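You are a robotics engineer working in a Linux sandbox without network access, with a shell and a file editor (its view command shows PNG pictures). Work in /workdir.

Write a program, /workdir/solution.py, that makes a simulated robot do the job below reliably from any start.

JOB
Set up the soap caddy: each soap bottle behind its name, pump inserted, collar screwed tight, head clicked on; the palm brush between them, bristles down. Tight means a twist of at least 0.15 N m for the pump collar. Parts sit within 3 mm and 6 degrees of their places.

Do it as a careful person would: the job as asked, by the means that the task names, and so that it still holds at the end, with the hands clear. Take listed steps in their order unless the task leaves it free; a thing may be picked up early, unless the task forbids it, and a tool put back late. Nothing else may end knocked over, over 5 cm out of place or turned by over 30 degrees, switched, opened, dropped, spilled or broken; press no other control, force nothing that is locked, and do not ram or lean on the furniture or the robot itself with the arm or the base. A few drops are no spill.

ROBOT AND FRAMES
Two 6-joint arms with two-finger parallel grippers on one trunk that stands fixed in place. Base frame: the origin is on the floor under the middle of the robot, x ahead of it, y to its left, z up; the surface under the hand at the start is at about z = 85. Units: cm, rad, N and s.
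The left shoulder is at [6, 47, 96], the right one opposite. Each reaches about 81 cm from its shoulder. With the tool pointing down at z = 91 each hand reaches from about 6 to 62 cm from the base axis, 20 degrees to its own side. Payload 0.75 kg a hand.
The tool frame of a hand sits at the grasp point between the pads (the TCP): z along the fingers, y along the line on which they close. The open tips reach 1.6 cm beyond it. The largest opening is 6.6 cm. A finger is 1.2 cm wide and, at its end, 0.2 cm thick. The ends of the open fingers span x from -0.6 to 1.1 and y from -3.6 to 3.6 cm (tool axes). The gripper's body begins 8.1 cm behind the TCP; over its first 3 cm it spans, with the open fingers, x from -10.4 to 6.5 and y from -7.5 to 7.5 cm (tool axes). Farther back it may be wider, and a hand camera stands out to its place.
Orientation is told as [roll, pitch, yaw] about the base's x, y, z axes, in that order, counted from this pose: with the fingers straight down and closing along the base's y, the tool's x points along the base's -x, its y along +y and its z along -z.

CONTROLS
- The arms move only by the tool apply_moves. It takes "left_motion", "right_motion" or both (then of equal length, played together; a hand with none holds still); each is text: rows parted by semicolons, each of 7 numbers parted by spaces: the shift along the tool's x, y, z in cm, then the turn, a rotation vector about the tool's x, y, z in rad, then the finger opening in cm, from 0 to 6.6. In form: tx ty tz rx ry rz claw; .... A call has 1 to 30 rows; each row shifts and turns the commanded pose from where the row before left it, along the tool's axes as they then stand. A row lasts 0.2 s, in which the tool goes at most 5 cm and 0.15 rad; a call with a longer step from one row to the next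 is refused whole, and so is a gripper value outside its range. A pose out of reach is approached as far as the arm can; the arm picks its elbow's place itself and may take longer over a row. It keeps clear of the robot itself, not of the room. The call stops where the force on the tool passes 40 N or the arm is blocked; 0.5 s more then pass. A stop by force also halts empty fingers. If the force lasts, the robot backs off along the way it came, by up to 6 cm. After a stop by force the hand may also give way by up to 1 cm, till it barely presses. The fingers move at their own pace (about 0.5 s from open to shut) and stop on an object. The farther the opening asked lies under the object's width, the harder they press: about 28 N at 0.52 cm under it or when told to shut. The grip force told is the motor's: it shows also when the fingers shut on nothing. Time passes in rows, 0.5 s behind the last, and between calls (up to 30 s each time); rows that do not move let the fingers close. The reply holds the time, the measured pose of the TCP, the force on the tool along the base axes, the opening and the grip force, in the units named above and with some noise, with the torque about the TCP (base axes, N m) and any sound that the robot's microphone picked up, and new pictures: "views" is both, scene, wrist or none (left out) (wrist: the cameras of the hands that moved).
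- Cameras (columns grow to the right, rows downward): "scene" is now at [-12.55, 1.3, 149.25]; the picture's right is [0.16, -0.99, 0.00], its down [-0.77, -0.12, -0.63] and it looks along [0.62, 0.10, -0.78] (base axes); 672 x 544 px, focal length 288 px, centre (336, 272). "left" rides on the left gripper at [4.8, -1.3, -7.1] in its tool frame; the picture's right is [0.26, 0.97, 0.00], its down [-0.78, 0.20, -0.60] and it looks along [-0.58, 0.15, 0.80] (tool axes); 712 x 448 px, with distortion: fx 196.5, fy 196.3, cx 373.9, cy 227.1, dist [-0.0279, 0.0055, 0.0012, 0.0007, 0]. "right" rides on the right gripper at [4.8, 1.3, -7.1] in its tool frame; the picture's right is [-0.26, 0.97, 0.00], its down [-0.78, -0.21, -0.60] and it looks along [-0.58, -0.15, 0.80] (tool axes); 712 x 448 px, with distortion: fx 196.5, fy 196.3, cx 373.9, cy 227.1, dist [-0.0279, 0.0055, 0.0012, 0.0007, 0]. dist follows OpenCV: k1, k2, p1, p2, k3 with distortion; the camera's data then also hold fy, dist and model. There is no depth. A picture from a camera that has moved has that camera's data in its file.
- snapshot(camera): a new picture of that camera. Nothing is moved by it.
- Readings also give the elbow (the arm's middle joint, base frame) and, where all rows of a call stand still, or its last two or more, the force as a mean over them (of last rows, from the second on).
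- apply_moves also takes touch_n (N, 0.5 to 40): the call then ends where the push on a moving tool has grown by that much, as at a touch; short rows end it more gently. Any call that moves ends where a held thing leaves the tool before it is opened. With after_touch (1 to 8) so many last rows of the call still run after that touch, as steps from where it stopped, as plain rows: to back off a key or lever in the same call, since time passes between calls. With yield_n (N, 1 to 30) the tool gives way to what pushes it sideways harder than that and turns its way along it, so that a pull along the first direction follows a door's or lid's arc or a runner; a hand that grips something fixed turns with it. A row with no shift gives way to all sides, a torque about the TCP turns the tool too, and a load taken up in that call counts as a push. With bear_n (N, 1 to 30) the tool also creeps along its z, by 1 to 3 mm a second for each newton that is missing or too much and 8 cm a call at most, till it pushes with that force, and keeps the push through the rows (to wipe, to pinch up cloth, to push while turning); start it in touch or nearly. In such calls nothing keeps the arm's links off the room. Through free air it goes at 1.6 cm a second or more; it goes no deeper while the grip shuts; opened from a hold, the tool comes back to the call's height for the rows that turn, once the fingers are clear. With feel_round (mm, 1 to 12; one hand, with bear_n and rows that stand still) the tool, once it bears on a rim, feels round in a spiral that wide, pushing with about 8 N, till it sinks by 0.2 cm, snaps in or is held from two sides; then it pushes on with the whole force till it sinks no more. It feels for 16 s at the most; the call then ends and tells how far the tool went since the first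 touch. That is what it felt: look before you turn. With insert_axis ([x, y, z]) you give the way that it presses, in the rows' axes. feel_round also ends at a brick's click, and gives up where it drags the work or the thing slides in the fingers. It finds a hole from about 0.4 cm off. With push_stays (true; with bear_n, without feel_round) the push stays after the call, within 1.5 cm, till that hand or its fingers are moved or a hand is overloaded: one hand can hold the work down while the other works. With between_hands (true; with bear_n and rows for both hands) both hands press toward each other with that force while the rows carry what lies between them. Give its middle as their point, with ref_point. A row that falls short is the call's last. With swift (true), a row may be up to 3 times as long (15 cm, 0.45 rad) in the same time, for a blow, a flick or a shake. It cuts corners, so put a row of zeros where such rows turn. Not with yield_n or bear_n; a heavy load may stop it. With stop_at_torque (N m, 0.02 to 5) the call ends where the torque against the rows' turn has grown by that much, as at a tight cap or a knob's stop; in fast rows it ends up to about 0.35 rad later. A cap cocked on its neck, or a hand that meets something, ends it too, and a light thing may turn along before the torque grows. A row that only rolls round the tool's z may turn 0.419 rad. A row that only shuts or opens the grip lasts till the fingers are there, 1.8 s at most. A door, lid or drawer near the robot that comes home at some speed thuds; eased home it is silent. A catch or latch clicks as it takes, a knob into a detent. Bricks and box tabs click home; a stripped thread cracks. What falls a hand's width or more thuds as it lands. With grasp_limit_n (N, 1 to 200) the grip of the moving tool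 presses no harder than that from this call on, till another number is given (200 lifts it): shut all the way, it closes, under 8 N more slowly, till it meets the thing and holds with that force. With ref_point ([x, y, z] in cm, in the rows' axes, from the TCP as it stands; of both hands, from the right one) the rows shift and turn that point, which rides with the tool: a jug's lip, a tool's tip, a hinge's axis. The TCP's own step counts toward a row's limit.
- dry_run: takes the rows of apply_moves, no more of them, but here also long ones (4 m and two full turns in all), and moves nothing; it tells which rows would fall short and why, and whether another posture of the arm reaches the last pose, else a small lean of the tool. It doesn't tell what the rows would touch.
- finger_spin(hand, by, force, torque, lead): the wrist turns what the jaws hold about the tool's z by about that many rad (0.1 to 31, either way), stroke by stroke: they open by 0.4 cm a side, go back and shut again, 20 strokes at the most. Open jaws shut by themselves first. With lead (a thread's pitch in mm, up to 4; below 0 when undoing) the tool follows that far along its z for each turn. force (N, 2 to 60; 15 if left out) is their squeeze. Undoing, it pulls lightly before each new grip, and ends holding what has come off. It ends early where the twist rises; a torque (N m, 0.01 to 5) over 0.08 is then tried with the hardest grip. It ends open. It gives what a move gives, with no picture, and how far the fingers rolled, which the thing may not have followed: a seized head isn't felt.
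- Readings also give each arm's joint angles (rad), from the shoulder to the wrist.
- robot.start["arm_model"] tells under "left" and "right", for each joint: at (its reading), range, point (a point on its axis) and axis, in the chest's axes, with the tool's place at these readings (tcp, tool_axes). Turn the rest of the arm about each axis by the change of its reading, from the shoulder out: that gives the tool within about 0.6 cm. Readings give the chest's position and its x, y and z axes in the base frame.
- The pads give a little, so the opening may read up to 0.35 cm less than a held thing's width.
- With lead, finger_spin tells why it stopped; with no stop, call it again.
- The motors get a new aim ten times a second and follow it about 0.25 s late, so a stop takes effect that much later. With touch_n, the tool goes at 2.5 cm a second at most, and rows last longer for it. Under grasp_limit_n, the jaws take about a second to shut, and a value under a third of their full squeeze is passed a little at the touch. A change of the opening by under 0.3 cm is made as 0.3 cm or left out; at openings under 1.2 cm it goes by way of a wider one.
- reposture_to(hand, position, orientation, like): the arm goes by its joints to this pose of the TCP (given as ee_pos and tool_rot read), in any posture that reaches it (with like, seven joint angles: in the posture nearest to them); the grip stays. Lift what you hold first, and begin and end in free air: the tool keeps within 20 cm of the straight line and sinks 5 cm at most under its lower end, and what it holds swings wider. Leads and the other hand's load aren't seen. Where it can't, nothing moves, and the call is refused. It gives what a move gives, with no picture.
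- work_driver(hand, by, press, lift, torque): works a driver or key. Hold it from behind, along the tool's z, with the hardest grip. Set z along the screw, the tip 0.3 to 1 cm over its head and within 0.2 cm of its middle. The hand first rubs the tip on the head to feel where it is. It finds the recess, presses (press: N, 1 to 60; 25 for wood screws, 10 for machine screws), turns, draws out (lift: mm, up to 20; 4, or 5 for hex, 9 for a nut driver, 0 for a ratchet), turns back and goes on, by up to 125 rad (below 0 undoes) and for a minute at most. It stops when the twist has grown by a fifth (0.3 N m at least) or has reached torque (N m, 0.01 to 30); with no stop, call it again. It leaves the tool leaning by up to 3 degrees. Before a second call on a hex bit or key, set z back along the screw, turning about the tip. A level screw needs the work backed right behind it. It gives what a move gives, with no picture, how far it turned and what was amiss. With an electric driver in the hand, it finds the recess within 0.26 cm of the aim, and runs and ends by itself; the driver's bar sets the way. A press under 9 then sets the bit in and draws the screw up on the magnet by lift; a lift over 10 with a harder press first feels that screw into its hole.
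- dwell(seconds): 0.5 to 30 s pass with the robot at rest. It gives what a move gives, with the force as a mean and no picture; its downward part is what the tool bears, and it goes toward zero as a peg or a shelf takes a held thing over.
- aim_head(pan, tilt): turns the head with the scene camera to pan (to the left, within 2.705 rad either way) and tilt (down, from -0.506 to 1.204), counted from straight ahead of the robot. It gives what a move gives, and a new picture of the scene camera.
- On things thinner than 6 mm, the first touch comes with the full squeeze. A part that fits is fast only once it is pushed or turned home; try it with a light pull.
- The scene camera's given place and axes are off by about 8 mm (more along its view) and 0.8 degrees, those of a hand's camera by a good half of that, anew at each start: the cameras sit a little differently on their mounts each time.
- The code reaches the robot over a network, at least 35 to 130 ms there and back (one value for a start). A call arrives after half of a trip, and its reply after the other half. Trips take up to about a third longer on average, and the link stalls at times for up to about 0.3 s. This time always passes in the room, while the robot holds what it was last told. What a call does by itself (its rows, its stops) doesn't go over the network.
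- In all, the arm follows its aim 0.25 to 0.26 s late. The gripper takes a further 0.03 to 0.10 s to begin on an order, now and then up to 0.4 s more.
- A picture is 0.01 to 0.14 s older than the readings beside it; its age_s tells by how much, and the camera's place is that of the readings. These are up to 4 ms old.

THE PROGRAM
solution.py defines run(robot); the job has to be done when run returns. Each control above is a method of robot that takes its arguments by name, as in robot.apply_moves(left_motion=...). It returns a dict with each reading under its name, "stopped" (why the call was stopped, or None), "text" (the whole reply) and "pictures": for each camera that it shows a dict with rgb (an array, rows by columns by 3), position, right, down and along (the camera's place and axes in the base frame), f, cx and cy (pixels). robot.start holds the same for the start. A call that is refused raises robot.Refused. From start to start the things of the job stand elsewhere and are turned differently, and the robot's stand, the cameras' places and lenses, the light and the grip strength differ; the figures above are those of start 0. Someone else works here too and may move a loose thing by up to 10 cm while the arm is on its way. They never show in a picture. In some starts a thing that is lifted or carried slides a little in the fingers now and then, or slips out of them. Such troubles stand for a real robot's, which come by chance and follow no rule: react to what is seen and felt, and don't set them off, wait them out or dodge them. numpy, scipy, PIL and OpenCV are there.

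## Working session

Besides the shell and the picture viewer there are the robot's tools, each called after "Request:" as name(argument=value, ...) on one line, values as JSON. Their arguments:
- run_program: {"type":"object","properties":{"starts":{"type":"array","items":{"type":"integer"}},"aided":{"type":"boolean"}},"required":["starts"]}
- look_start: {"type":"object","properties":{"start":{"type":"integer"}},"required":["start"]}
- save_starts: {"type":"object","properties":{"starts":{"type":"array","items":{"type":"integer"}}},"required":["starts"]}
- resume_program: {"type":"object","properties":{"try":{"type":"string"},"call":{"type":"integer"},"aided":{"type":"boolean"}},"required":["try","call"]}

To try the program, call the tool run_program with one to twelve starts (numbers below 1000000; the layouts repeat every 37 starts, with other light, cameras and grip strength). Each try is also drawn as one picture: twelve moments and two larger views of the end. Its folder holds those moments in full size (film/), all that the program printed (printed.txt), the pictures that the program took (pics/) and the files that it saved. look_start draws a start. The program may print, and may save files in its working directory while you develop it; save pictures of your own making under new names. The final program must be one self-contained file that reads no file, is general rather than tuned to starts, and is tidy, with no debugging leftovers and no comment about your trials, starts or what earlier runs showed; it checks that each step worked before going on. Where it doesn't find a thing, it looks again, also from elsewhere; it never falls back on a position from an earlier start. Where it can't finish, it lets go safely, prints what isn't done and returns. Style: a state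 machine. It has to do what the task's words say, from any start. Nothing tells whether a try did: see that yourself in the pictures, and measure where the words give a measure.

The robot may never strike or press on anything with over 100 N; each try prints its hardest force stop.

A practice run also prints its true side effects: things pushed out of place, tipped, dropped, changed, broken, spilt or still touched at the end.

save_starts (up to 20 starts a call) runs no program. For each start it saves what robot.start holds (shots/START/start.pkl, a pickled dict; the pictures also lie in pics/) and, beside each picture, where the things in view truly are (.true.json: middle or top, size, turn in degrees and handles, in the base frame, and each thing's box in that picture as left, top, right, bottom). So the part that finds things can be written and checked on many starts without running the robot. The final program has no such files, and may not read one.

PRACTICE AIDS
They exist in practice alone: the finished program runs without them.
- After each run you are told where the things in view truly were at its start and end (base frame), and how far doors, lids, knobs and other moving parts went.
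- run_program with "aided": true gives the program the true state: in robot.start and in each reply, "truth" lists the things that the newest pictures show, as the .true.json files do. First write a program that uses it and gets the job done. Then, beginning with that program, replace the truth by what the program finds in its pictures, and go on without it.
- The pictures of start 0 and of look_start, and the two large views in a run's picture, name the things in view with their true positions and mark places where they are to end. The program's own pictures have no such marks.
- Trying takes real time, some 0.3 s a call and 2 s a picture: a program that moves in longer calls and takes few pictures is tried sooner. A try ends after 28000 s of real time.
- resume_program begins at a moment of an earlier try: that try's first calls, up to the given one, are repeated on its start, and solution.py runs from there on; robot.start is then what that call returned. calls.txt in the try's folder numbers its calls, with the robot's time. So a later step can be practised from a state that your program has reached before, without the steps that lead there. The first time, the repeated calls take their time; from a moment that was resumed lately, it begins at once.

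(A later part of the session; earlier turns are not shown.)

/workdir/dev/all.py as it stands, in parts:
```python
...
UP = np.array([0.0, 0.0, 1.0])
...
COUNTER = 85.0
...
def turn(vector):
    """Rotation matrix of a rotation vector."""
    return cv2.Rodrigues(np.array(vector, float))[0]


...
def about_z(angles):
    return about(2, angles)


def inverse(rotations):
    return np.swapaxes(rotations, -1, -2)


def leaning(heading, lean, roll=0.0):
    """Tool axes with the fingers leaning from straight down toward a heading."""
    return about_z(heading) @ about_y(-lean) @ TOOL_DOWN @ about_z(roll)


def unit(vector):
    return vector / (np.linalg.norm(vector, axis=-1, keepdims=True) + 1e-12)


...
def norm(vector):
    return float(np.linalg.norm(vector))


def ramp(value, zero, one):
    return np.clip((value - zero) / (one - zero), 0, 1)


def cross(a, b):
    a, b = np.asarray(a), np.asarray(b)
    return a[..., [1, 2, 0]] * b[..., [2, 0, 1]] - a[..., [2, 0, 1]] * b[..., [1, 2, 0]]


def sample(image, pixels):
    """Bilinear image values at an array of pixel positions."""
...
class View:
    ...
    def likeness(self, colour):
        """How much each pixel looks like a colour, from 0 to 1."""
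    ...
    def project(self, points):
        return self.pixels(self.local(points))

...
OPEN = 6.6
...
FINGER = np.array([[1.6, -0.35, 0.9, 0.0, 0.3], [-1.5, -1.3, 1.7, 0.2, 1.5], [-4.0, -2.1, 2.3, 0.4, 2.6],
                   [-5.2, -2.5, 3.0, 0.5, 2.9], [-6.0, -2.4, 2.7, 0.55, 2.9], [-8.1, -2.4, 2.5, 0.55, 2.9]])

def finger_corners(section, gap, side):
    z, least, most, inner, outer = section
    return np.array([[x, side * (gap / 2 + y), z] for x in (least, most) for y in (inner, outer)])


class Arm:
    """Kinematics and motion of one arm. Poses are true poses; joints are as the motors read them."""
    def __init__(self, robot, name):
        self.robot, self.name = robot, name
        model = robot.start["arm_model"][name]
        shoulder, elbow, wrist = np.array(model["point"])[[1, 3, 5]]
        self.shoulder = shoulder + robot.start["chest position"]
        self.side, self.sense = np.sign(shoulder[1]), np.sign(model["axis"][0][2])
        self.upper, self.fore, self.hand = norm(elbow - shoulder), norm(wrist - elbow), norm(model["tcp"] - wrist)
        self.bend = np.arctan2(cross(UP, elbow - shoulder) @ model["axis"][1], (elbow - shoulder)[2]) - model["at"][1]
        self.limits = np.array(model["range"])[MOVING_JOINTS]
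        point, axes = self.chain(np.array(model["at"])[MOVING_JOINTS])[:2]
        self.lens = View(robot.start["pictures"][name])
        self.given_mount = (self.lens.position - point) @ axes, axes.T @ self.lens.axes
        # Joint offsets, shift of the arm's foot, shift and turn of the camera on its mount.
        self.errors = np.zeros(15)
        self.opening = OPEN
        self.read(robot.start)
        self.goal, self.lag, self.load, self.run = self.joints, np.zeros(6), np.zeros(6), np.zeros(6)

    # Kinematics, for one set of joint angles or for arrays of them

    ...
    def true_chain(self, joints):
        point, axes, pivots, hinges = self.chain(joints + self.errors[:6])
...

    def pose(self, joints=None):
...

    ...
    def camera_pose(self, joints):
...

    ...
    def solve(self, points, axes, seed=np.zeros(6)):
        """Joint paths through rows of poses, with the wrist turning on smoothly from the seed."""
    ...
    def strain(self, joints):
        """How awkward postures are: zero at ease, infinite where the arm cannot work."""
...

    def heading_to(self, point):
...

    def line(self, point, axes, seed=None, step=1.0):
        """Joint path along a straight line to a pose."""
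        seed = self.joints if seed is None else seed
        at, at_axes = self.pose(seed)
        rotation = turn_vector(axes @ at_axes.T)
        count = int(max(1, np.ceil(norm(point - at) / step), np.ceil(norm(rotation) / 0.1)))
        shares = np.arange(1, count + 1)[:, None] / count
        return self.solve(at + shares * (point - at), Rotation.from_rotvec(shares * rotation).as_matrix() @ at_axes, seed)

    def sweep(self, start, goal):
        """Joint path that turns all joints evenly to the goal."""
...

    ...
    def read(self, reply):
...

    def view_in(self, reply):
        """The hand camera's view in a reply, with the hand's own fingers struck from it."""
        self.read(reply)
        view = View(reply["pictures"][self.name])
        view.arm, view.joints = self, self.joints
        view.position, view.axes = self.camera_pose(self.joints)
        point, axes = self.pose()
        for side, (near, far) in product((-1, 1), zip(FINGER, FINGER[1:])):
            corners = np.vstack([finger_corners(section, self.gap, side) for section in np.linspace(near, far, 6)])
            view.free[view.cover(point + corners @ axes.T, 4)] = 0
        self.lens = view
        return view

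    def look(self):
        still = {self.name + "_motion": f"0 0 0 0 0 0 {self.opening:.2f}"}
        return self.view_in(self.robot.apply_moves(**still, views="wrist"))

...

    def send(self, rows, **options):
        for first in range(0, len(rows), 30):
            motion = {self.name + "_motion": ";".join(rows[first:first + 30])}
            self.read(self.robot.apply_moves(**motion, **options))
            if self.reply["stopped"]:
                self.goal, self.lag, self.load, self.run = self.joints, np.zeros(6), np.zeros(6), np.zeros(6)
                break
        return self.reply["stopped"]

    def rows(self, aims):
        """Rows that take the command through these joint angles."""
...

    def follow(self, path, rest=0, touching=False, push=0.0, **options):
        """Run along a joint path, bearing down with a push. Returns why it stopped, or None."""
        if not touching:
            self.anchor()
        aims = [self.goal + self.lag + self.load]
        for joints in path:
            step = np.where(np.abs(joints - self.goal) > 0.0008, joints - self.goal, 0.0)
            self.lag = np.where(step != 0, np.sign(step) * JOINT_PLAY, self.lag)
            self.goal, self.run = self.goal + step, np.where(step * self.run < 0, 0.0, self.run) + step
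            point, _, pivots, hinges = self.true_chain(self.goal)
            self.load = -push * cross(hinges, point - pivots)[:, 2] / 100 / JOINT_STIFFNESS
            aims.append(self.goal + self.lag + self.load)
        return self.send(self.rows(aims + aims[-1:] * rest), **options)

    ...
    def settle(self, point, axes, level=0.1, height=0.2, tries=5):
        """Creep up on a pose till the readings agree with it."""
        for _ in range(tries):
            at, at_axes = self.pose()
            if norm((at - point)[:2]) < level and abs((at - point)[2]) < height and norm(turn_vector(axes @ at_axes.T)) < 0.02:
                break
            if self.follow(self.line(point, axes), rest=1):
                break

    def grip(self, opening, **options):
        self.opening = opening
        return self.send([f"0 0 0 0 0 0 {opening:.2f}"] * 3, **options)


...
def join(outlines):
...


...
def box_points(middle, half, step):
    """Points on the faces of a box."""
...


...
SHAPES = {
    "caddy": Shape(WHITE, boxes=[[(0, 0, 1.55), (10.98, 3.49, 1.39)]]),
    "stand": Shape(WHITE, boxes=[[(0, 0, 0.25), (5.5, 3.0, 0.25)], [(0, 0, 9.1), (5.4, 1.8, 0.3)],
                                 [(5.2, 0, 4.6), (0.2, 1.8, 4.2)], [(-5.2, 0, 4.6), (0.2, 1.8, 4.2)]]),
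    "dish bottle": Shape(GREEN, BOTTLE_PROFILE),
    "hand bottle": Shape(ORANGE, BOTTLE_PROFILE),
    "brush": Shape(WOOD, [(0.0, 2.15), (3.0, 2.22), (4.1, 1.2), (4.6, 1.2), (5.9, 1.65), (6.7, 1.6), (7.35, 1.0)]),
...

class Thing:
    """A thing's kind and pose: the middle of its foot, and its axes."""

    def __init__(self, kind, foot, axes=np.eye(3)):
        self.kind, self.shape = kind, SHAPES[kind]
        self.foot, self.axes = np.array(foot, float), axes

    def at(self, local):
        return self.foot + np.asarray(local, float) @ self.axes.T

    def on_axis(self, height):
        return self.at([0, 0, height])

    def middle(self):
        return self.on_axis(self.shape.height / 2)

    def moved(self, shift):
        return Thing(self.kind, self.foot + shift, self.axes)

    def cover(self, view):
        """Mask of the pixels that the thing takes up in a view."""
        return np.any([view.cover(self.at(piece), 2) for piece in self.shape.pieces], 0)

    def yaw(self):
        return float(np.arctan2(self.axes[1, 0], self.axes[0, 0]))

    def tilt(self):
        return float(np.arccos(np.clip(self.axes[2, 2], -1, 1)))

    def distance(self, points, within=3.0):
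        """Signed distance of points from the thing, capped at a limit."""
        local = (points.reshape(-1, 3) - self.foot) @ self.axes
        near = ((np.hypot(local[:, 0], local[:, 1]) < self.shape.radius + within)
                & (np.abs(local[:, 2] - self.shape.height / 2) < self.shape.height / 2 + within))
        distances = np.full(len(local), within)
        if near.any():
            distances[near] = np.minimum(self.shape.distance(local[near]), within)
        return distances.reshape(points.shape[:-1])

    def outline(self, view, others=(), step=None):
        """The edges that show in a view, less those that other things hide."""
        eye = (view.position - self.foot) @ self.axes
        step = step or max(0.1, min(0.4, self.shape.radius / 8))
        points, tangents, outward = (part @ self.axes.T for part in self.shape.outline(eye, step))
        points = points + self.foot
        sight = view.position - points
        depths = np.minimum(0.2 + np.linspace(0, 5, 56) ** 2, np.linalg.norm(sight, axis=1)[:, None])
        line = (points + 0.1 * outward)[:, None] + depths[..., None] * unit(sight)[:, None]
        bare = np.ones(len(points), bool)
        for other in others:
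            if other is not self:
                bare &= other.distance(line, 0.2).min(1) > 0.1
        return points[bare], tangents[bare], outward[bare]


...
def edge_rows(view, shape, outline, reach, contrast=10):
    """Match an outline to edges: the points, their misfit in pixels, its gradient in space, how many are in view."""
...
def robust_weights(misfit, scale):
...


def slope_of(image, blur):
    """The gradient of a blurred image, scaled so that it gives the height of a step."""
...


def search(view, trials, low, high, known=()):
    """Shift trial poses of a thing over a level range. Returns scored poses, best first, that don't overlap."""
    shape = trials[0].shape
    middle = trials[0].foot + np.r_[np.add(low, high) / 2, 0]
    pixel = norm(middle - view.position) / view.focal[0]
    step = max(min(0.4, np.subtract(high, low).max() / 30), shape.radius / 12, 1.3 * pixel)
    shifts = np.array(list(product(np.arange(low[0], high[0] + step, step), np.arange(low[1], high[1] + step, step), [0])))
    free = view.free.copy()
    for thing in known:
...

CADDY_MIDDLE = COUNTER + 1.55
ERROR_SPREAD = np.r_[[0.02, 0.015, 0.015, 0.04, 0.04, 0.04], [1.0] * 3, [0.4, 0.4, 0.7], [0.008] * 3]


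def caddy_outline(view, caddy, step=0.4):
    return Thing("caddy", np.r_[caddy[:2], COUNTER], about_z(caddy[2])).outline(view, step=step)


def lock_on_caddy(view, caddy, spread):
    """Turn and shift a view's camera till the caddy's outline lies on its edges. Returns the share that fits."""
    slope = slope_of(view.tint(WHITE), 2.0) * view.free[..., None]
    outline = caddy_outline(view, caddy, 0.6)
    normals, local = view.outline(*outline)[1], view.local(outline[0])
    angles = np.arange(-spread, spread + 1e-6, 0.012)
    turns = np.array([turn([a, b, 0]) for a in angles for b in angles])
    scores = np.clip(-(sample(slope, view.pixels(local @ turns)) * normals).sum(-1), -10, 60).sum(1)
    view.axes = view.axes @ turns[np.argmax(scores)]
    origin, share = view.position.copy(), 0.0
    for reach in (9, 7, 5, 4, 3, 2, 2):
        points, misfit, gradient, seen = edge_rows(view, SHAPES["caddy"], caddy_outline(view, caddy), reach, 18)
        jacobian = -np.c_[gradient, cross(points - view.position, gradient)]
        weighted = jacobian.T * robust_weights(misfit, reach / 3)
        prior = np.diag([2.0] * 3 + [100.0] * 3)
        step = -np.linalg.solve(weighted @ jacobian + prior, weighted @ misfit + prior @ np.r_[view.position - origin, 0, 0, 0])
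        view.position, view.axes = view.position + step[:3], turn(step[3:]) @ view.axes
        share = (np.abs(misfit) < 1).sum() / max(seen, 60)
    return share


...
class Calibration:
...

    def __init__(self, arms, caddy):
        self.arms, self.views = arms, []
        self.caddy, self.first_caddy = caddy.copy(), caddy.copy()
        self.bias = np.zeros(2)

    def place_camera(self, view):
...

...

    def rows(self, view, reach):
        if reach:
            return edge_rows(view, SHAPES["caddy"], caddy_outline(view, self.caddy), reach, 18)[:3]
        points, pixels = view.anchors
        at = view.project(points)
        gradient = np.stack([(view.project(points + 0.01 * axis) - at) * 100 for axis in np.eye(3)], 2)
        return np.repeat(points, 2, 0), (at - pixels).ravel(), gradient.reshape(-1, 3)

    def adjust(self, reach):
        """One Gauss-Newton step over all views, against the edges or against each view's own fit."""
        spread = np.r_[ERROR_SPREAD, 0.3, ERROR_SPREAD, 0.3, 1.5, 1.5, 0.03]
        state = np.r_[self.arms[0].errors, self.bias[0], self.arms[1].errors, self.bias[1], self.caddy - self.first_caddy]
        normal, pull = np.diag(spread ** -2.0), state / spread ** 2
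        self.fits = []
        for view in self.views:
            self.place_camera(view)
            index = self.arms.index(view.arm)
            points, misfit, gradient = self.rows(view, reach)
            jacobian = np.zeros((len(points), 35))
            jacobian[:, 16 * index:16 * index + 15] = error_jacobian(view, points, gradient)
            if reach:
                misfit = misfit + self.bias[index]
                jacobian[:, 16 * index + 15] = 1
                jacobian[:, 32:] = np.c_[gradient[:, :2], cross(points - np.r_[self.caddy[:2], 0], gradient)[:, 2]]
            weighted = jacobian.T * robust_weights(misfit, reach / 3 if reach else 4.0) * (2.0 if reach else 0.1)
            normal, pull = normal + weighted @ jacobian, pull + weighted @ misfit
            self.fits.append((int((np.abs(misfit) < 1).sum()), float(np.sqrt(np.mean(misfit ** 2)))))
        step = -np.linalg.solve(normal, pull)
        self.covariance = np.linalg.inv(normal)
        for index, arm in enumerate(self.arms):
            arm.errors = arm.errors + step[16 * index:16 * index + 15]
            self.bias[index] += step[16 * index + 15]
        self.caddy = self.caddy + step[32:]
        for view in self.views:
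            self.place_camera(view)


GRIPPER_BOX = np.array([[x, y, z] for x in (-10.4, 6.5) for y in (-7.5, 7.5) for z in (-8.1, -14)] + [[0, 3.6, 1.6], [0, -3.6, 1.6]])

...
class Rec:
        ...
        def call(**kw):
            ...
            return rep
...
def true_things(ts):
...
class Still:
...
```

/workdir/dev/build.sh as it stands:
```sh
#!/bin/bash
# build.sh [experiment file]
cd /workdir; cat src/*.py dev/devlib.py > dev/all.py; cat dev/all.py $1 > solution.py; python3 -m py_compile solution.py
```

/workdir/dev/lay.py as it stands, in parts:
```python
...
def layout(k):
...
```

```bash
cd /workdir; python3 - <<'E'
s=open('src/c_things.py').read()
a=s.index('class Thing:'); b=s.index('    def outline(self, view, others')
s=s[:a]+'''class Thing:
    """A thing's kind and pose (the middle of its foot, and its axes), and the things that it carries."""

    def __init__(self, kind, foot, axes=np.eye(3)):
        self.kind, self.shape = kind, SHAPES[kind]
        self.foot, self.axes = np.array(foot, float), axes
        self.carries, self.fast = [], False

    def at(self, local):
        return self.foot + np.asarray(local, float) @ self.axes.T

    def local(self, points):
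        return (points - self.foot) @ self.axes

    def on_axis(self, height):
        return self.at([0, 0, height])

    def middle(self):
        return self.on_axis(self.shape.height / 2)

    def tilt(self):
        return float(np.arccos(np.clip(self.axes[2, 2], -1, 1)))

    def family(self):
        return [self] + [thing for child in self.carries for thing in child.family()]

    def part(self, kind):
        return next((thing for thing in self.family() if thing.kind == kind), None)

    def place(self, foot, axes):
        """Give the thing a new pose; what it carries goes along."""
        for child in self.carries:
            child.place(foot + axes @ self.local(child.foot), axes @ self.axes.T @ child.axes)
        self.foot, self.axes = foot, axes

    def moved(self, shift=(0, 0, 0), rotation=np.eye(3), pivot=None):
        """A bare copy, shifted, and turned about a height on its axis."""
        centre = self.middle() if pivot is None else self.on_axis(pivot)
        return Thing(self.kind, centre + shift + rotation @ (self.foot - centre), rotation @ self.axes)

    def cover(self, view):
        """Mask of the pixels that the thing takes up in a view."""
        return np.any([view.cover(self.at(piece), 2) for piece in self.shape.pieces], 0)

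    def distance(self, points, within):
        """Signed distance of points from the thing, capped at a limit."""
        local, distances = self.local(points), np.zeros(points.shape[:-1]) + within
        near = ((np.hypot(local[..., 0], local[..., 1]) < self.shape.radius + within)
                & (np.abs(local[..., 2] - self.shape.height / 2) < self.shape.height / 2 + within))
        distances[near] = np.minimum(self.shape.distance(local[near]), distances[near])
        return distances

'''+s[b:]
s=s.replace('''        eye = (view.position - self.foot) @ self.axes
        step = step or max(0.1, min(0.4, self.shape.radius / 8))
        points, tangents, outward = (part @ self.axes.T for part in self.shape.outline(eye, step))''','''        step = step or max(0.1, min(0.4, self.shape.radius / 8))
        points, tangents, outward = (part @ self.axes.T for part in self.shape.outline(self.local(view.position), step))''')
s=s.replace('''            if other is not self:
                bare &= other.distance(line, 0.2).min(1) > 0.1
''','''            bare &= other.distance(line, 0.2).min(1) > 0.1
''')
a=s.index('def search('); 
s=s[:a]+'''def uncovered(view, things):
    """The usable part of a picture, less what these things take up."""
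    free = view.free.copy()
    for thing in things:
        free[thing.cover(view)] = 0
    return free


def search(view, free, trials, extent):
    """Shift trial poses of a thing over a level range. Returns scored poses, best first, that don't overlap."""
    shape, distance = trials[0].shape, norm(trials[0].middle() - view.position)
    pixel = distance / view.focal[0]
    step = max(min(0.4, max(extent) / 15), shape.radius / 12 * min(1, max(extent) / 4), 1.3 * pixel)
    shifts = np.array(list(product(*(step * np.arange(-(size // step), size // step + 1) for size in extent), [0])))
    like = view.likeness(shape.colour)
    slope, body = slope_of(like, max(0.7, 0.5 * step / pixel)) * free[..., None], like * free
    found = []
    for trial in trials:
        points, _, outward = trial.outline(view)
        core = (points - 0.3 * outward)[::max(1, len(points) // 14)]
        fill = sample(body, view.project(core + shifts[:, None])).mean(1)
        hopeful, fill = shifts[fill > 0.2], fill[fill > 0.2]
        tiles = np.round(hopeful / (distance / 6)) @ [1000, 1, 0]
        for tile in np.unique(tiles):
            group = hopeful[tiles == tile]
            outline = trial.moved(group.mean(0)).outline(view, step=max(2.5 * pixel, shape.radius / 10))
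            pixels = view.project(outline[0] + (group - group.mean(0))[:, None])
            falls = -(sample(slope, pixels) * view.outline(*outline)[1]).sum(-1)
            scores = 0.8 * np.clip(falls, -0.5, 0.9).mean(1) + 0.2 * fill[tiles == tile]
            found += [(scores[k], trial, group[k]) for k in np.argsort(-scores)[:25]]
    best = []
    for score, trial, shift in sorted(found, key=lambda entry: -entry[0])[:1500]:
        if len(best) < 6 and all(norm(trial.middle() + shift - other.middle()) > 3.0 for _, other in best):
            best.append((float(score), trial.moved(shift)))
    return best


def fit(thing, views, others, spread, frame=np.eye(3), pivot=None, reaches=(6, 4, 3, 2, 2)):
    """Settle a copy of a thing on the edges in the views. Returns the share of its outline that fits, and the copy.

    spread: how far it may shift along, and turn about, the frame's axes; it turns about the height pivot."""
    spread = np.r_[spread, 0.3] + 1e-5
    change, share = np.zeros(7), 0.0
    for reach in reaches:
        normal, pull, seen, met = np.diag(spread ** -2.0), change / spread ** 2, 0, 0
        centre = thing.middle() if pivot is None else thing.on_axis(pivot)
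        for view in views:
            points, misfit, gradient, count = edge_rows(view, thing.shape, thing.outline(view, others), reach)
            misfit = misfit + change[6]
            jacobian = np.c_[gradient @ frame, cross(points - centre, gradient) @ frame, np.ones(len(points))]
            weighted = jacobian.T * robust_weights(misfit, reach / 3) * 0.5
            normal, pull = normal + weighted @ jacobian, pull + weighted @ misfit
            seen, met = seen + count, met + (np.abs(misfit) < 1.3).sum()
        step = -np.linalg.solve(normal, pull)
        thing = thing.moved(frame @ step[:3], turn(frame @ step[3:6]), pivot)
        change, share = change + step, met / max(seen, 25)
    return share, thing
'''
open('src/c_things.py','w').write(s)

s=open('src/b_arm.py').read()
s=s.replace('''        self.opening = OPEN
        self.read(robot.start)''','''        self.opening, self.partner = OPEN, None
        self.read(robot.start)''')
s=s.replace('''    def view_in(self, reply):
        """The hand camera's view in a reply, with the hand's own fingers struck from it."""
        self.read(reply)
''','''    def call(self, rows, **options):
        reply = self.robot.apply_moves(**{self.name + "_motion": ";".join(rows)}, **options)
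        self.read(reply)
        self.partner.read(reply)
        return reply

    def view_in(self, reply):
        """The hand camera's view in a reply, with the hand's own fingers struck from it."""
''')
s=s.replace('''        still = {self.name + "_motion": f"0 0 0 0 0 0 {self.opening:.2f}"}
        return self.view_in(self.robot.apply_moves(**still, views="wrist"))''','''        return self.view_in(self.call([f"0 0 0 0 0 0 {self.opening:.2f}"], views="wrist"))''')
s=s.replace('''            motion = {self.name + "_motion": ";".join(rows[first:first + 30])}
            self.read(self.robot.apply_moves(**motion, **options))
            if self.reply["stopped"]:
                self.goal, self.lag, self.load, self.run = self.joints, np.zeros(6), np.zeros(6), np.zeros(6)
                break
        return self.reply["stopped"]
''','''            stopped = self.call(rows[first:first + 30])["stopped"]
            if stopped:
                self.forget_command()
                raise Setback(stopped)

    def forget_command(self):
        self.goal, self.lag, self.load, self.run = self.joints, np.zeros(6), np.zeros(6), np.zeros(6)
''').replace("def send(self, rows, **options):","def send(self, rows):")
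s=s.replace("        self.goal, self.lag, self.load, self.run = self.joints, np.zeros(6), np.zeros(6), np.zeros(6)\n\n    # Kinematics","        self.forget_command()\n\n    # Kinematics")
s=s.replace("        self.goal, self.lag, self.load, self.run = self.joints, np.zeros(6), np.zeros(6), np.zeros(6)\n        self.send(self.rows(aims))","        self.forget_command()\n        self.send(self.rows(aims))")
s=s.replace("push=0.0, **options):","push=0.0):").replace("bearing down with a push. Returns why it stopped, or None.","bearing down with a push in newtons.").replace("return self.send(self.rows(aims + aims[-1:] * rest), **options)","self.send(self.rows(aims + aims[-1:] * rest))")
s=s.replace('''            if self.follow(self.line(point, axes), rest=1):
                break
''','''            self.follow(self.line(point, axes), rest=1)
''')
s=s.replace('''    def grip(self, opening, **options):
        self.opening = opening
        return self.send([f"0 0 0 0 0 0 {opening:.2f}"] * 3, **options)''','''    def grip(self, opening):
        self.opening = opening
        self.send([f"0 0 0 0 0 0 {opening:.2f}"] * 3)''')
s=s.replace('''def finger_corners(''','''class Setback(Exception):
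    """A step did not go as planned."""


def finger_corners(''')
s=s.replace('''        return self.solve(at + shares * (point - at), Rotation.from_rotvec(shares * rotation).as_matrix() @ at_axes, seed)
''','''        path = self.solve(at + shares * (point - at), Rotation.from_rotvec(shares * rotation).as_matrix() @ at_axes, seed)
        if norm(self.pose(path[-1])[0] - point) > 0.5 or np.abs(np.diff(np.vstack([seed, path]), axis=0)).max() > 0.7:
            raise Setback("the arm cannot follow a straight line here")
        return path
''')
open('src/b_arm.py','w').write(s)

s=open('src/d_calib.py').read()
s=s[:s.index('GRIPPER_BOX =')].rstrip()+'\n'
s=s.replace("CADDY_MIDDLE = COUNTER + 1.55\n","")
s=s.replace('''def caddy_outline(view, caddy, step=0.4):
    return Thing("caddy", np.r_[caddy[:2], COUNTER], about_z(caddy[2])).outline(view, step=step)


def lock_on_caddy(view, caddy, spread):''','''def lock_on_caddy(view, caddy, others, spread):''')
s=s.replace("outline = caddy_outline(view, caddy, 0.6)","outline = caddy.outline(view, others, 0.6)")
s=s.replace('''edge_rows(view, SHAPES["caddy"], caddy_outline(view, caddy), reach, 18)''','''edge_rows(view, caddy.shape, caddy.outline(view, others), reach, 18)''')
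a=s.index('    def __init__(self, arms, caddy):'); b=s.index('    def rows(self, view')
s=s[:a]+'''    def __init__(self, arms, caddy, others):
        self.arms, self.caddy, self.others, self.views = arms, caddy, others, []
        self.caddy_change, self.bias = np.zeros(3), np.zeros(2)

    def count(self, arm):
        return sum(view.arm is arm for view in self.views)

    def add(self, view):
        """Take in a view if the caddy shows in it."""
        known = self.count(view.arm)
        if lock_on_caddy(view, self.caddy, self.others, 0.2 if known < 2 else 0.1 if known < 5 else 0.04) < 0.55:
            return
        points = self.caddy.outline(view)[0]
        view.anchors = points, view.project(points)
        self.views.append(view)
        for reach in (None, None, None, 3, 2, 1.5):
            self.adjust(reach)

    def place_cameras(self):
        for view in self.views:
            view.position, view.axes = view.arm.camera_pose(view.joints)

'''+s[b:]
s=s.replace('''edge_rows(view, SHAPES["caddy"], caddy_outline(view, self.caddy), reach, 18)[:3]''','''edge_rows(view, self.caddy.shape, self.caddy.outline(view, self.others), reach, 18)[:3]''')
s=s.replace("self.caddy - self.first_caddy]","self.caddy_change]")
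s=s.replace('''        self.fits = []
        for view in self.views:
            self.place_camera(view)
''','''        self.shares = []
        self.place_cameras()
        for view in self.views:
''')
s=s.replace("np.r_[self.caddy[:2], 0]","self.caddy.foot")
s=s.replace("self.fits.append((int((np.abs(misfit) < 1).sum()), float(np.sqrt(np.mean(misfit ** 2)))))","self.shares.append((np.abs(misfit) < 1).sum() / max(len(misfit), 40))")
s=s.replace("        self.covariance = np.linalg.inv(normal)\n","")
s=s.replace('''        self.caddy = self.caddy + step[32:]
        for view in self.views:
            self.place_camera(view)
''','''        self.caddy_change += step[32:]
        self.caddy.place(self.caddy.foot + np.r_[step[32:34], 0], about_z(step[34]) @ self.caddy.axes)
        self.place_cameras()
''')
open('src/d_calib.py','w').write(s)
E
cat > src/e_plan.py <<'E'


# ---------------------------------------------------------------- planning

HAND_BOXES = np.array([[(-0.5, 0, -8.5), (3.5, 7.5, 1.2)], [(4.75, 0, -8.2), (1.75, 2.5, 1.3)],
                       [(-6.7, 0, -11.6), (3.7, 2.2, 1.9)], [(0, 0, -15), (3, 3, 5.3)]])
FAR_LIMIT = 69.0
BACK_OFF = 8.0
NOTHING = np.zeros((0, 3))
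SPINS = np.radians(np.arange(-180, 180, 10))
LEANS = (0.0, 0.25, 0.45, 0.65, 0.85, 1.05, 1.25, 1.45, 1.65)


class Hold(NamedTuple):
    """The pose of the TCP in a thing's axes."""
    point: np.ndarray
    axes: np.ndarray

    def spun(self, angles):
        return Hold(about_z(angles) @ self.point, about_z(angles) @ self.axes)

    def tool_on(self, thing):
        return thing.at(self.point), thing.axes @ self.axes

    def thing_at(self, point, axes):
        return point - axes @ self.axes.T @ self.point, axes @ self.axes.T


class Handling(NamedTuple):
    """How a part is gripped and seated."""
    height: float   # of the gripped point on the part's axis
    pad: tuple      # where that point lies in the tool's axes
    width: float    # the opening read while the part is held
    opening: float  # the opening with which the fingers come and go
    lean: float     # the best lean of the tool
    depth: float    # how far the part sinks once it has begun to enter its seat

    def hold(self, lean):
        return Hold(self.height * UP - leaning(0, lean) @ self.pad, leaning(0, lean))


BOTTLE_HANDLING = Handling(7.8, (0.35, 0, 0.2), 5.0, OPEN, 0.55, 2.2)
HANDLING = {
    "dish bottle": BOTTLE_HANDLING,
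    "hand bottle": BOTTLE_HANDLING,
    "insert": Handling(10.9, (0.3, 0, 0.7), 0.8, 3.2, 0.5, 8.5),
    "collar": Handling(1.25, (0.3, 0, 0.8), 3.3, 5.0, 0.35, 4.2),
    "head": Handling(1.4, (0.3, 0, 0.7), 2.3, 4.2, 0.35, 1.3),
    "brush": Handling(6.1, (0.3, 0, 0.5), 3.1, 5.0, 0.8, 2.2),
}


class Approach(NamedTuple):
    """A way to a thing: the arm, its hold before the spin about the thing's axis, and the way back."""
    cost: float
    arm: Arm
    hold: Hold
    spin: float
    away: np.ndarray

    def tool_on(self, thing, back=0.0):
        point, axes = self.hold.spun(self.spin).tool_on(thing)
        return point + back * self.away, axes


def finger_points(opening):
    sections = [section for near, far in zip(FINGER, FINGER[1:]) for section in np.linspace(near, far, 3)[:2]]
    return np.vstack([finger_corners(section, opening, side) for section in sections for side in (-1, 1)])


def arm_cloud(arm, joints, opening, load=NOTHING):
    """Points on the hand, its load and the forearm, and the room that each of them needs."""
    fingers, body = finger_points(opening), np.vstack([box_points(middle, half, 3.0) for middle, half in HAND_BOXES])
    point, axes, pivots, _ = arm.true_chain(joints)
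    hand = point[..., None, :] + np.vstack([fingers, body, load]) @ inverse(axes)
    forearm = np.linspace(pivots[..., 3, :], pivots[..., 2, :], 8, axis=-2)
    return np.concatenate([hand, forearm], -2), np.repeat([0.15, 0.7, 0.3, 4.5], [len(fingers), len(body), len(load), 8])


def clearance(arm, joints, opening, obstacles, load=NOTHING, partner=None):
    """Spare room, up to 2 cm, between an arm and the counter, the obstacles and the other arm."""
    cloud, needs = arm_cloud(arm, joints, opening, load)
    distances = np.minimum(cloud[..., 2] - COUNTER + 0.6 * (needs < 0.2), needs + 2)
    for thing in obstacles:
        distances = np.minimum(distances, thing.distance(cloud, needs + 2))
    other, other_needs = partner or arm_cloud(arm.partner, arm.partner.joints, arm.partner.gap)
    near = ((cloud > other.min(0) - 12) & (cloud < other.max(0) + 12)).all(-1)
    gaps, nearest = cKDTree(other).query(cloud[near])
    distances[near] = np.minimum(distances[near], gaps - other_needs[nearest] - 1.5)
    return (distances - needs).min(-1)


def crowding(room):
    return np.where(room > 0, 3 * ramp(room, 1.2, 0) ** 2, np.inf)


def path_strain(arm, paths):
    """The worst strain along each path; infinite where the wrist would have to flip."""
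    smooth = np.abs(np.diff(paths, axis=-2)).max((-1, -2)) < 0.9
    return np.where(smooth, arm.strain(paths).max(-1), np.inf)


def share_in_view(arm, joints, points):
    """The share of the points that the hand's camera would see past the fingers and their load."""
    position, axes = arm.camera_pose(joints)
    local = (points - position[..., None, :]) @ axes
    return ((sample(arm.lens.free, arm.lens.pixels(local)) > 0.99) & (local[..., 2] > 3)).mean(-1)


def plan_approach(arm, thing, hold, opening, obstacles, rise, picking):
    """The best way for a hand to come to a thing, or leave it, while the thing can rise straight up."""
    points, axes = hold.spun(SPINS).tool_on(thing)
    best = Approach(np.inf, arm, hold, 0.0, UP)
    for aways in (-axes[..., 2], np.tile(UP, (len(SPINS), 1))):
        shifts = np.stack([BACK_OFF * aways, 0.4 * BACK_OFF * aways, 0 * aways] + [0 * aways + k * rise * UP for k in (0.5, 1)], 1)
        paths = arm.solve(points[:, None] + shifts, np.repeat(axes[:, None], 5, 1))
        costs = path_strain(arm, paths) + 0.6 * np.abs(paths[:, 2, 3]) + 0.3 * (paths[:, 2, 5] / np.pi) ** 2
        if picking:
            position, camera = arm.camera_pose(paths[:, :2])
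            sight = np.einsum("nki,nkij->nkj", thing.at(hold.point * UP) - position, camera)
            costs += 3 * ramp((sight[..., 1] / sight[..., 2]).min(1), -0.7, -1.0)
            shut = finger_points(HANDLING[thing.kind].width + 1.2) @ inverse(axes) + points[:, None]
            costs += 3 * ramp(thing.distance(shut, 1.0).min(1), 0.2, -0.2)
        hopeful = np.flatnonzero(costs < min(best.cost, 50))
        if len(hopeful):
            room = clearance(arm, paths[hopeful], opening, obstacles).min(1)
            if picking:
                room = np.minimum(room, 3 * clearance(arm, paths[hopeful, :3], opening, thing.family()).min(1))
            costs = costs[hopeful] + crowding(room)
            if costs.min() < best.cost:
                k = hopeful[np.argmin(costs)]
                best = Approach(float(costs.min()), arm, hold, SPINS[k], aways[k])
    return best


def plan_transfer(arms, part, goal, obstacles, rises):
    """The best approach for picking a part up that also lets the same hand put it at the goal."""
    handling, best = HANDLING[part.kind], Approach(np.inf, None, None, 0.0, UP)
    for lean, arm in product(sorted(LEANS, key=lambda lean: abs(lean - handling.lean)), arms):
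        hold, cost = handling.hold(lean), 1.5 * abs(lean - handling.lean)
        if cost < best.cost:
            pick = plan_approach(arm, part, hold, handling.opening, obstacles, rises[0], True)
            cost += pick.cost
        if cost < best.cost:
            cost += plan_approach(arm, goal, hold, handling.opening, obstacles, rises[1], False).cost
        if cost < best.cost:
            best = pick._replace(cost=cost)
    return best


def plan_route(arm, goal, obstacles, load=NOTHING):
    """A joint path to the goal, by way of raised postures where the straight one is crowded."""
    def detours(joints):
        point, axes = arm.pose(joints)
        inward = unit((arm.shoulder - point) * [1, 1, 0])
        shifts = np.array([up * UP + back * inward for up, back in ((5, 0), (10, 0), (6, 7), (16, 0), (13, 10), (22, 14))])
        postures = arm.postures(point + shifts, np.tile(axes, (len(shifts), 1, 1)), joints)
        return [joints] + [posture for posture in postures if np.isfinite(arm.strain(posture))]

    routes = [np.array([arm.joints, first, second, goal]) for first, second in product(detours(arm.joints), detours(goal))]
    routes.sort(key=lambda route: np.linalg.norm(np.diff(arm.pose(route)[0], axis=0), axis=1).sum())
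    best, best_room = None, -np.inf
    for route in routes:
        path = np.vstack([arm.sweep(a, b) for a, b in zip(route, route[1:]) if np.any(a != b)] or [goal])
        steps = np.vstack([arm.joints, path])
        steps = np.insert(steps, range(1, len(steps)), (steps[1:] + steps[:-1]) / 2, axis=0)
        points, room = arm.pose(steps)[0], clearance(arm, steps, max(arm.gap, arm.opening), obstacles, load)
        room = np.minimum(room, max(FAR_LIMIT, points[0, 0], points[-1, 0]) + 2 - points[:, 0])
        needed = np.min([room[end] + 0.25 * np.linalg.norm(points - points[end], axis=1) for end in (0, -1)], 0)
        spare = (room - np.minimum(needed, 1.9)).min()
        if spare > best_room:
            best, best_room = path, spare
        if spare > -0.2:
            break
    if best_room < -1.2:
        raise Setback("there is no clear route")
    return best


def plan_views_near(arm, point, axes, marks, obstacles, load):
    """Two postures near a pose from which the camera best fixes the place of the marks."""
    ahead = unit(cross(axes[:, 1], UP)) * np.sign(-axes[2, 2] + 0.5)
    frame = np.array([ahead, cross(UP, ahead), UP])
    grid = np.array(list(product((3, 0, -4, -8, -13), (-7, -3.5, 0, 3.5, 7), (0, 3, 7), (0.0, 0.3))))
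    tilted = Rotation.from_rotvec(grid[:, 3:] * frame[1]).as_matrix() @ axes
    postures = arm.postures(point + grid[:, :3] @ frame, tilted)
    shares = share_in_view(arm, postures, marks)
    usable = (arm.strain(postures) < 4) & (shares > 0.3)
    usable[usable] = clearance(arm, postures[usable], arm.gap, obstacles, load) > 0.8
    if not usable.any():
        raise Setback("the seat cannot be seen from nearby")
    postures, shares, offsets = postures[usable], shares[usable], np.linalg.norm(grid[usable] * [1, 1, 1, 15], axis=1)
    sights = marks.mean(0) - arm.camera_pose(postures)[0]
    across = np.eye(3) - unit(sights)[:, :, None] * unit(sights)[:, None]
    knowledge = across * (shares ** 2 / np.maximum((sights ** 2).sum(1), 100))[:, None, None]
    doubt = np.linalg.inv(knowledge[:, None] + knowledge + np.diag([1e-5, 1e-5, 4e-4]))
    costs = np.sqrt(doubt[..., 0, 0] + doubt[..., 1, 1]) * (1 + 0.025 * (offsets[:, None] + offsets))
    pair = sorted(set(np.unravel_index(np.argmin(costs), costs.shape)), key=lambda k: -offsets[k])
    return postures[pair]


def lookouts(arm, marks, obstacles, floor, seed=0):
    """Random postures above a floor from which the camera sees most of the marks, and how much of them."""
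    random, count = np.random.default_rng(seed), 6000
    points = marks.mean(0) * [1, 1, 0] + random.uniform([-24, -18, floor], [16, 18, floor + 9], (count, 3))
    axes = leaning(arm.heading_to(points) + random.uniform(-0.8, 0.8, count), random.uniform(0, 1.1, count),
                   random.choice([0, 1, 2], count) * random.uniform(-1.6, 1.6, count))
    postures = arm.postures(points, axes)
    postures = postures[(arm.strain(postures) < 1.0) & (points[:, 0] > 20) & (np.abs(postures[:, 3]) < 1.3)]
    shares = share_in_view(arm, postures, marks)
    postures, shares = postures[shares > 0.6 * shares.max(initial=0)][:400], shares[shares > 0.6 * shares.max(initial=0)][:400]
    cloud, needs = arm_cloud(arm, postures, OPEN)
    safe = (cloud[..., 2] - needs > floor - 3).all(1) & (cloud[..., 0] < FAR_LIMIT + 2).all(1) & (shares > 0)
    safe &= clearance(arm, postures, OPEN, obstacles) > 1.9
    return postures[safe], shares[safe]


def spread_out(postures, count):
    """Postures that differ from each other as much as may be, in an order that keeps the ways short."""
    scaled = postures / (postures.std(0) + 0.01)
    chosen = [int(np.argmin(np.linalg.norm(scaled - scaled.mean(0), axis=1)))]
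    while len(chosen) < min(count, len(postures)):
        chosen.append(int(np.argmax(np.linalg.norm(scaled[:, None] - scaled[chosen], axis=2).min(1))))
    ordered = [chosen.pop(0)]
    while chosen:
        ordered.append(min(chosen, key=lambda k: np.abs(postures[k] - postures[ordered[-1]]).max()))
        chosen.remove(ordered[-1])
    return postures[ordered]


class Twist(NamedTuple):
    """How one hand holds a bottle while the other turns its collar, from a first spin to a last."""
    cost: float
    brace: Approach
    turner: Approach
    last_spin: float


def plan_strokes(arm, collar, obstacles, partner):
    """The best approach for turning a collar clockwise beside the other hand, and the spin at which a stroke ends."""
    handling, best = HANDLING["collar"], (Approach(np.inf, arm, None, 0.0, UP), 0.0)
    spins = arm.heading_to(collar.foot) + np.radians(np.arange(100, -101, -5))
    for lean in (0.0, 0.3, 0.55, 0.8, 1.0, 1.2):
        hold = handling.hold(lean)
        points, axes = hold.spun(spins).tool_on(collar)
        postures = arm.postures(points, axes)
        costs = arm.strain(postures) + np.where(np.abs(postures[:, 3]) < 1.45, 0, np.inf)
        hopeful = costs < 3.5
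        room = clearance(arm, postures[hopeful], handling.opening, obstacles, partner=partner)
        costs[hopeful], costs[~hopeful] = costs[hopeful] + crowding(room), np.inf
        jumps = np.abs(np.diff(postures, axis=0)).max(1) > 0.3
        for first in np.flatnonzero(np.isfinite(costs)):
            spans = range(first + 6, min(first + 33, len(spins)))
            cost, last = min(((costs[first:k + 1].max() + 45 / (k - first) + 0.5 * lean, k)
                              for k in spans if not jumps[first:k].any()), default=(np.inf, 0))
            if cost < best[0].cost:
                away = -axes[first, :, 2]
                ways = arm.solve(points[first] + np.outer([0, 3, 6], away), np.tile(axes[first], (3, 1, 1)), postures[first])
                if np.isfinite(path_strain(arm, ways)) and clearance(arm, ways, handling.opening, obstacles, partner=partner).min() > 0:
                    best = Approach(cost, arm, hold, spins[first], away), spins[last]
    return best


def plan_twist(arms, bottle, collar, obstacles):
    """The best way for one hand to hold a bottle from the side while the other screws its collar on."""
    best = Twist(np.inf, None, None, 0.0)
    bare = [thing for thing in obstacles if thing.kind != "collar" or thing not in bottle.family()]
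    for arm, lean in product(arms, (1.3, 1.5)):
        hold, options = BOTTLE_HANDLING._replace(height=7.3).hold(lean), []
        spins = arm.heading_to(bottle.foot) + np.radians(np.arange(-70, 71, 14))
        for spin, point, axes in zip(spins, *hold.spun(spins).tool_on(bottle)):
            path = arm.solve(point - np.outer([7, 3.5, 0], axes[:, 2]), np.tile(axes, (3, 1, 1)))
            cost = 0.6 * float(path_strain(arm, path))
            if cost < best.cost:
                cost += float(crowding(clearance(arm, path, OPEN, [t for t in obstacles if t is not bottle]).min()))
                options.append((Approach(cost, arm, hold, spin, -axes[:, 2]), path[-1]))
        for brace, posture in sorted(options, key=lambda option: option[0].cost)[:4]:
            if brace.cost + 1.4 < best.cost:
                partner = arm_cloud(arm, posture, BOTTLE_HANDLING.width)
                turner, last_spin = plan_strokes(arm.partner, collar, bare, partner)
                if brace.cost + turner.cost < best.cost:
                    best = Twist(brace.cost + turner.cost, brace, turner, last_spin)
    return best
E
cd dev; bash build.sh; cat > t22.py <<'E'
from all import *
from lay import layout
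from multiprocessing import Pool
import sys
def world(k):
    W=true_things(layout(k)); ins=[t for t in W if t.kind=='insert']
    if not any(t.kind=='stand' for t in W):
        d=unit(ins[0].foot-ins[1].foot); W.append(Thing('stand',np.r_[(ins[0].foot+ins[1].foot)[:2]/2,85],about_z(np.arctan2(d[1],d[0]))))
    return W
def one(k):
    st=pickle.load(open(f'../shots/{k}/start.pkl','rb')); arms=[Arm(Still(st),n) for n in('left','right')]; arms[0].partner,arms[1].partner=arms[1],arms[0]
    for a in arms:
        p=np.array([32,42*a.side,116.]); a.joints=a.postures(p,leaning(a.heading_to(p),.3))
    W=world(k); cad=[t for t in W if t.kind=='caddy'][0]; loose=[t for t in W if t.kind not in('caddy','stand')]; out=f'{k:2d} '; t0=time.time()
    def tr(kind,foot):
        nonlocal out
        res=[]
        for p in [t for t in loose if t.kind==kind]:
            g=Thing(kind,foot); d=HANDLING[kind].depth+1.2
            res.append((plan_transfer(arms,p,g,[t for t in W if t is not p],(9.7 if kind=='insert' else 3,d)),p))
        a,p=min(res,key=lambda r:r[0].cost); loose.remove(p); p.place(foot,about_z(np.random.default_rng(k).uniform(0,6.3)) if kind=='head' else np.eye(3))
        out+=f"{kind[0]}{a.arm.name[0].upper()}{np.arccos(-a.hold.axes[2,2]):.1f}/{a.cost:.0f} " if a.arm else f'{kind[0]}--XX-- '
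        return p
    holes=sorted([('dish bottle',cad.at([-7.5,0,.8])),('hand bottle',cad.at([7.5,0,.8]))],key=lambda h:-h[1][1])
    for kind,h in holes:
        b=tr(kind,h); i=tr('insert',h+3.1*UP); c=tr('collar',h+10.5*UP); b.carries=[i]; i.carries=[c]
        tw=plan_twist(arms,b,c,W); out+=f"T{tw.turner.arm.name[0].upper()}{np.arccos(-tw.turner.hold.axes[2,2]):.1f}:{np.degrees(tw.turner.spin-tw.last_spin):.0f}/{tw.cost:.0f} | " if tw.brace else 'T--XX-- | '
    for kind,h in holes: tr('head',h+13.9*UP)
    tr('brush',cad.at([0,0,.8]))
    return out+'%.0fs'%(time.time()-t0)
if __name__=='__main__':
    print('\n'.join(Pool(2).map(one,[int(a) for a in sys.argv[1:]] or range(37))))
E
export OMP_NUM_THREADS=1; time python3 t22.py
```

```text
 0 dL0.5/0 iR1.4/2 cL0.6/1 T--XX-- | hL1.2/3 iR0.6/0 c--XX-- TR0.8:30/12 | hL0.6/1 hR0.5/1 bR1.1/3 3s
 1 dL0.5/0 iR1.4/2 cL0.3/1 T--XX-- | hL0.5/0 iR0.6/0 cR0.6/1 T--XX-- | hL0.3/0 hL0.5/1 bL1.2/3 3s
 2 dL0.5/0 iR0.8/1 cL0.5/1 TL0.8:30/12 | hL0.8/2 iR0.5/0 cR0.8/2 TR0.8:30/14 | hL0.5/1 hR0.5/1 bR0.8/2 3s
 3 dL0.5/0 iR1.4/4 cL0.3/1 T--XX-- | hL0.6/1 iR0.8/1 cR0.6/1 TR0.8:30/13 | hL0.5/1 hR0.6/1 bR1.2/3 3s
 4 dL0.5/0 iR0.8/1 cL0.5/1 T--XX-- | hL0.8/1 iR0.5/0 cR0.5/1 T--XX-- | hL0.6/1 hR0.3/1 bR0.8/2 3s
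 5 hL0.5/0 iR1.4/4 cL0.5/1 T--XX-- | dL0.6/1 iR0.8/1 cL0.8/2 T--XX-- | hL0.5/1 hL0.8/2 bL1.1/4 3s
 6 dL0.5/0 iL1.1/2 cL0.3/1 T--XX-- | hL0.6/0 iR1.1/2 cL0.6/2 T--XX-- | hL0.5/1 hL0.6/2 bL1.2/3 3s
 7 hL0.5/1 iR1.1/2 cL0.5/1 TR0.8:30/12 | dL0.5/0 iR0.6/0 cL0.6/2 TR0.8:30/14 | hL0.3/1 hR0.5/1 bR1.1/2 3s
 8 dL0.5/0 iL0.8/1 cL0.3/1 T--XX-- | hL0.5/0 iR0.8/1 cL0.5/1 T--XX-- | hL0.3/0 hL0.5/1 bL1.2/3 3s
 9 dL0.5/0 iR0.8/2 cL0.5/1 TL0.8:30/14 | hL1.1/2 iR0.6/0 cR0.5/1 T--XX-- | hL0.6/1 hR0.5/1 bR0.8/2 3s
10 dL0.5/0 iR1.1/2 cL0.5/1 TL0.8:30/14 | hL0.6/1 iR0.6/0 cL0.8/2 TL0.8:30/13 | hL0.5/1 hR0.5/1 bR0.8/2 2s
11 dL0.5/0 iR0.8/1 cL0.5/1 T--XX-- | hL0.6/1 iR0.5/0 cL0.8/2 T--XX-- | hL0.5/1 hR0.3/1 bL0.8/2 3s
12 dL0.5/0 iL0.8/1 cL0.3/1 T--XX-- | hL0.5/0 iR0.6/1 cL0.5/1 T--XX-- | hL0.3/1 hL0.6/2 b--XX-- 2s
13 dL0.5/0 iL1.6/3 cL0.3/1 T--XX-- | hL0.6/0 iR0.8/1 cL0.6/2 T--XX-- | hL0.5/1 hL0.6/1 bL0.8/2 2s
14 dL0.6/0 iR1.4/3 cL0.6/2 T--XX-- | hL1.1/3 iR0.8/1 cR0.6/1 T--XX-- | hL0.6/1 hR0.8/2 bR1.2/4 2s
15 dL0.5/0 iL1.6/2 cL0.3/1 T--XX-- | hL0.5/0 iR0.8/1 cL0.5/1 T--XX-- | hL0.3/0 hR0.6/1 bL1.1/3 2s
16 dL0.5/0 iR1.4/3 cL0.5/1 TL0.8:30/13 | hL0.6/0 iR0.6/1 cL0.8/2 TR0.8:30/14 | hL0.5/1 hR0.6/1 bL1.2/3 2s
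17 dL0.5/0 iL1.1/2 cL0.3/1 T--XX-- | hL0.5/0 iR1.1/2 cL0.5/1 T--XX-- | hL0.3/1 hL0.5/1 bL0.8/2 2s
18 dL0.5/0 iL1.6/3 cL0.3/1 T--XX-- | hL0.6/0 iR1.1/2 cL0.6/2 T--XX-- | hL0.5/1 hL0.6/1 bL1.2/3 2s
19 dL0.5/0 iL0.8/1 cL0.3/1 T--XX-- | hL0.5/0 iR0.6/1 cR0.6/1 TL0.6:40/10 | hL0.3/0 hL0.6/2 bR1.2/4 3s
20 dL0.5/0 iL0.8/1 cL0.3/1 T--XX-- | hL0.5/0 iR0.8/1 cL0.5/1 T--XX-- | hL0.3/0 hL0.5/1 bL1.2/2 2s
21 dL0.5/0 iR1.4/2 cL0.5/1 TR1.2:35/12 | hL0.8/1 iR0.6/0 cL0.8/2 TR0.8:30/12 | hL0.5/1 hR0.5/1 bR1.2/3 2s
22 dL0.5/0 iL1.1/2 cL0.3/1 T--XX-- | hL0.5/0 iR1.1/2 cL0.3/1 TL0.3:35/12 | hL0.3/0 hL0.5/1 bL1.1/3 2s
23 dL0.5/0 iL0.8/1 cL0.3/1 TL0.3:30/13 | hL0.5/1 iR0.6/1 cL0.6/2 TL0.6:30/11 | hL0.3/1 hR0.6/1 bR1.1/2 2s
24 dL0.5/0 iR1.1/2 cL0.5/1 TR0.8:30/15 | hL0.6/1 iR0.5/0 cR0.6/1 T--XX-- | hL0.5/1 hR0.5/1 bR1.2/3 2s
25 hL0.5/0 iR1.1/2 cL0.3/1 TL0.3:35/12 | dL0.6/1 iR0.6/0 cR0.5/1 TL0.6:40/10 | hL0.3/1 hR0.5/1 bR0.8/2 2s
26 dL0.5/0 iR1.1/2 cL0.5/1 T--XX-- | hL0.8/1 iR0.6/0 cR0.5/1 TR0.8:30/11 | hR0.8/3 h--XX-- bR1.2/3 3s
27 dL0.5/0 iR0.8/2 cL0.5/1 TR0.8:30/11 | hL0.8/1 iR0.5/0 cR0.5/1 TR0.8:30/12 | hL0.5/1 hR0.5/1 bR0.8/2 3s
28 dL0.5/0 iR1.4/3 cL0.5/1 T--XX-- | hL1.1/2 iR0.8/1 cR0.6/1 T--XX-- | hL0.6/1 hR0.6/1 bR1.2/2 2s
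29 dL0.5/0 iR0.8/1 cL0.3/1 TL0.8:30/14 | hL0.6/1 iR0.5/0 cR0.5/1 TR0.8:30/14 | hL0.5/1 hR0.5/1 bR0.8/2 2s
30 dL0.5/0 iL0.8/1 cL0.3/1 T--XX-- | hL0.5/0 iR0.8/2 cL0.5/1 T--XX-- | hL0.5/1 hL0.6/1 bL1.1/3 2s
31 dL0.5/0 iL0.8/1 cL0.3/1 T--XX-- | hL0.5/0 iR0.8/1 cL0.5/1 T--XX-- | hL0.3/0 hL0.5/1 bL0.8/2 2s
32 dL0.5/0 iR1.1/2 cL0.3/1 TL0.3:35/11 | hL0.6/1 iR0.6/0 cR0.6/2 TR0.8:30/14 | hL0.5/1 hR0.5/1 bL0.8/2 3s
33 dL0.5/0 iR0.8/1 cL0.5/1 TL0.8:30/11 | hL0.8/1 iR0.5/0 cR0.5/1 T--XX-- | hL0.5/1 hR0.5/1 bR1.2/3 3s
34 dL0.5/0 iL0.8/1 cL0.3/1 T--XX-- | hL0.5/0 iR0.6/1 cL0.5/1 T--XX-- | hL0.3/0 hL0.5/1 bR1.2/4 2s
35 dL0.5/0 iL0.6/1 cL0.3/1 T--XX-- | hL0.5/0 iL0.8/1 cL0.5/1 T--XX-- | hL0.3/1 hL0.5/1 bL1.2/2 2s
36 dL0.5/0 iR0.8/1 cL0.5/1 TL0.8:30/12 | hL0.8/2 iR0.5/0 cR0.6/1 T--XX-- | hL0.5/1 hR0.5/1 bR0.8/2 3s
real	0m49.840s
user	1m31.542s
sys	0m0.513s
```

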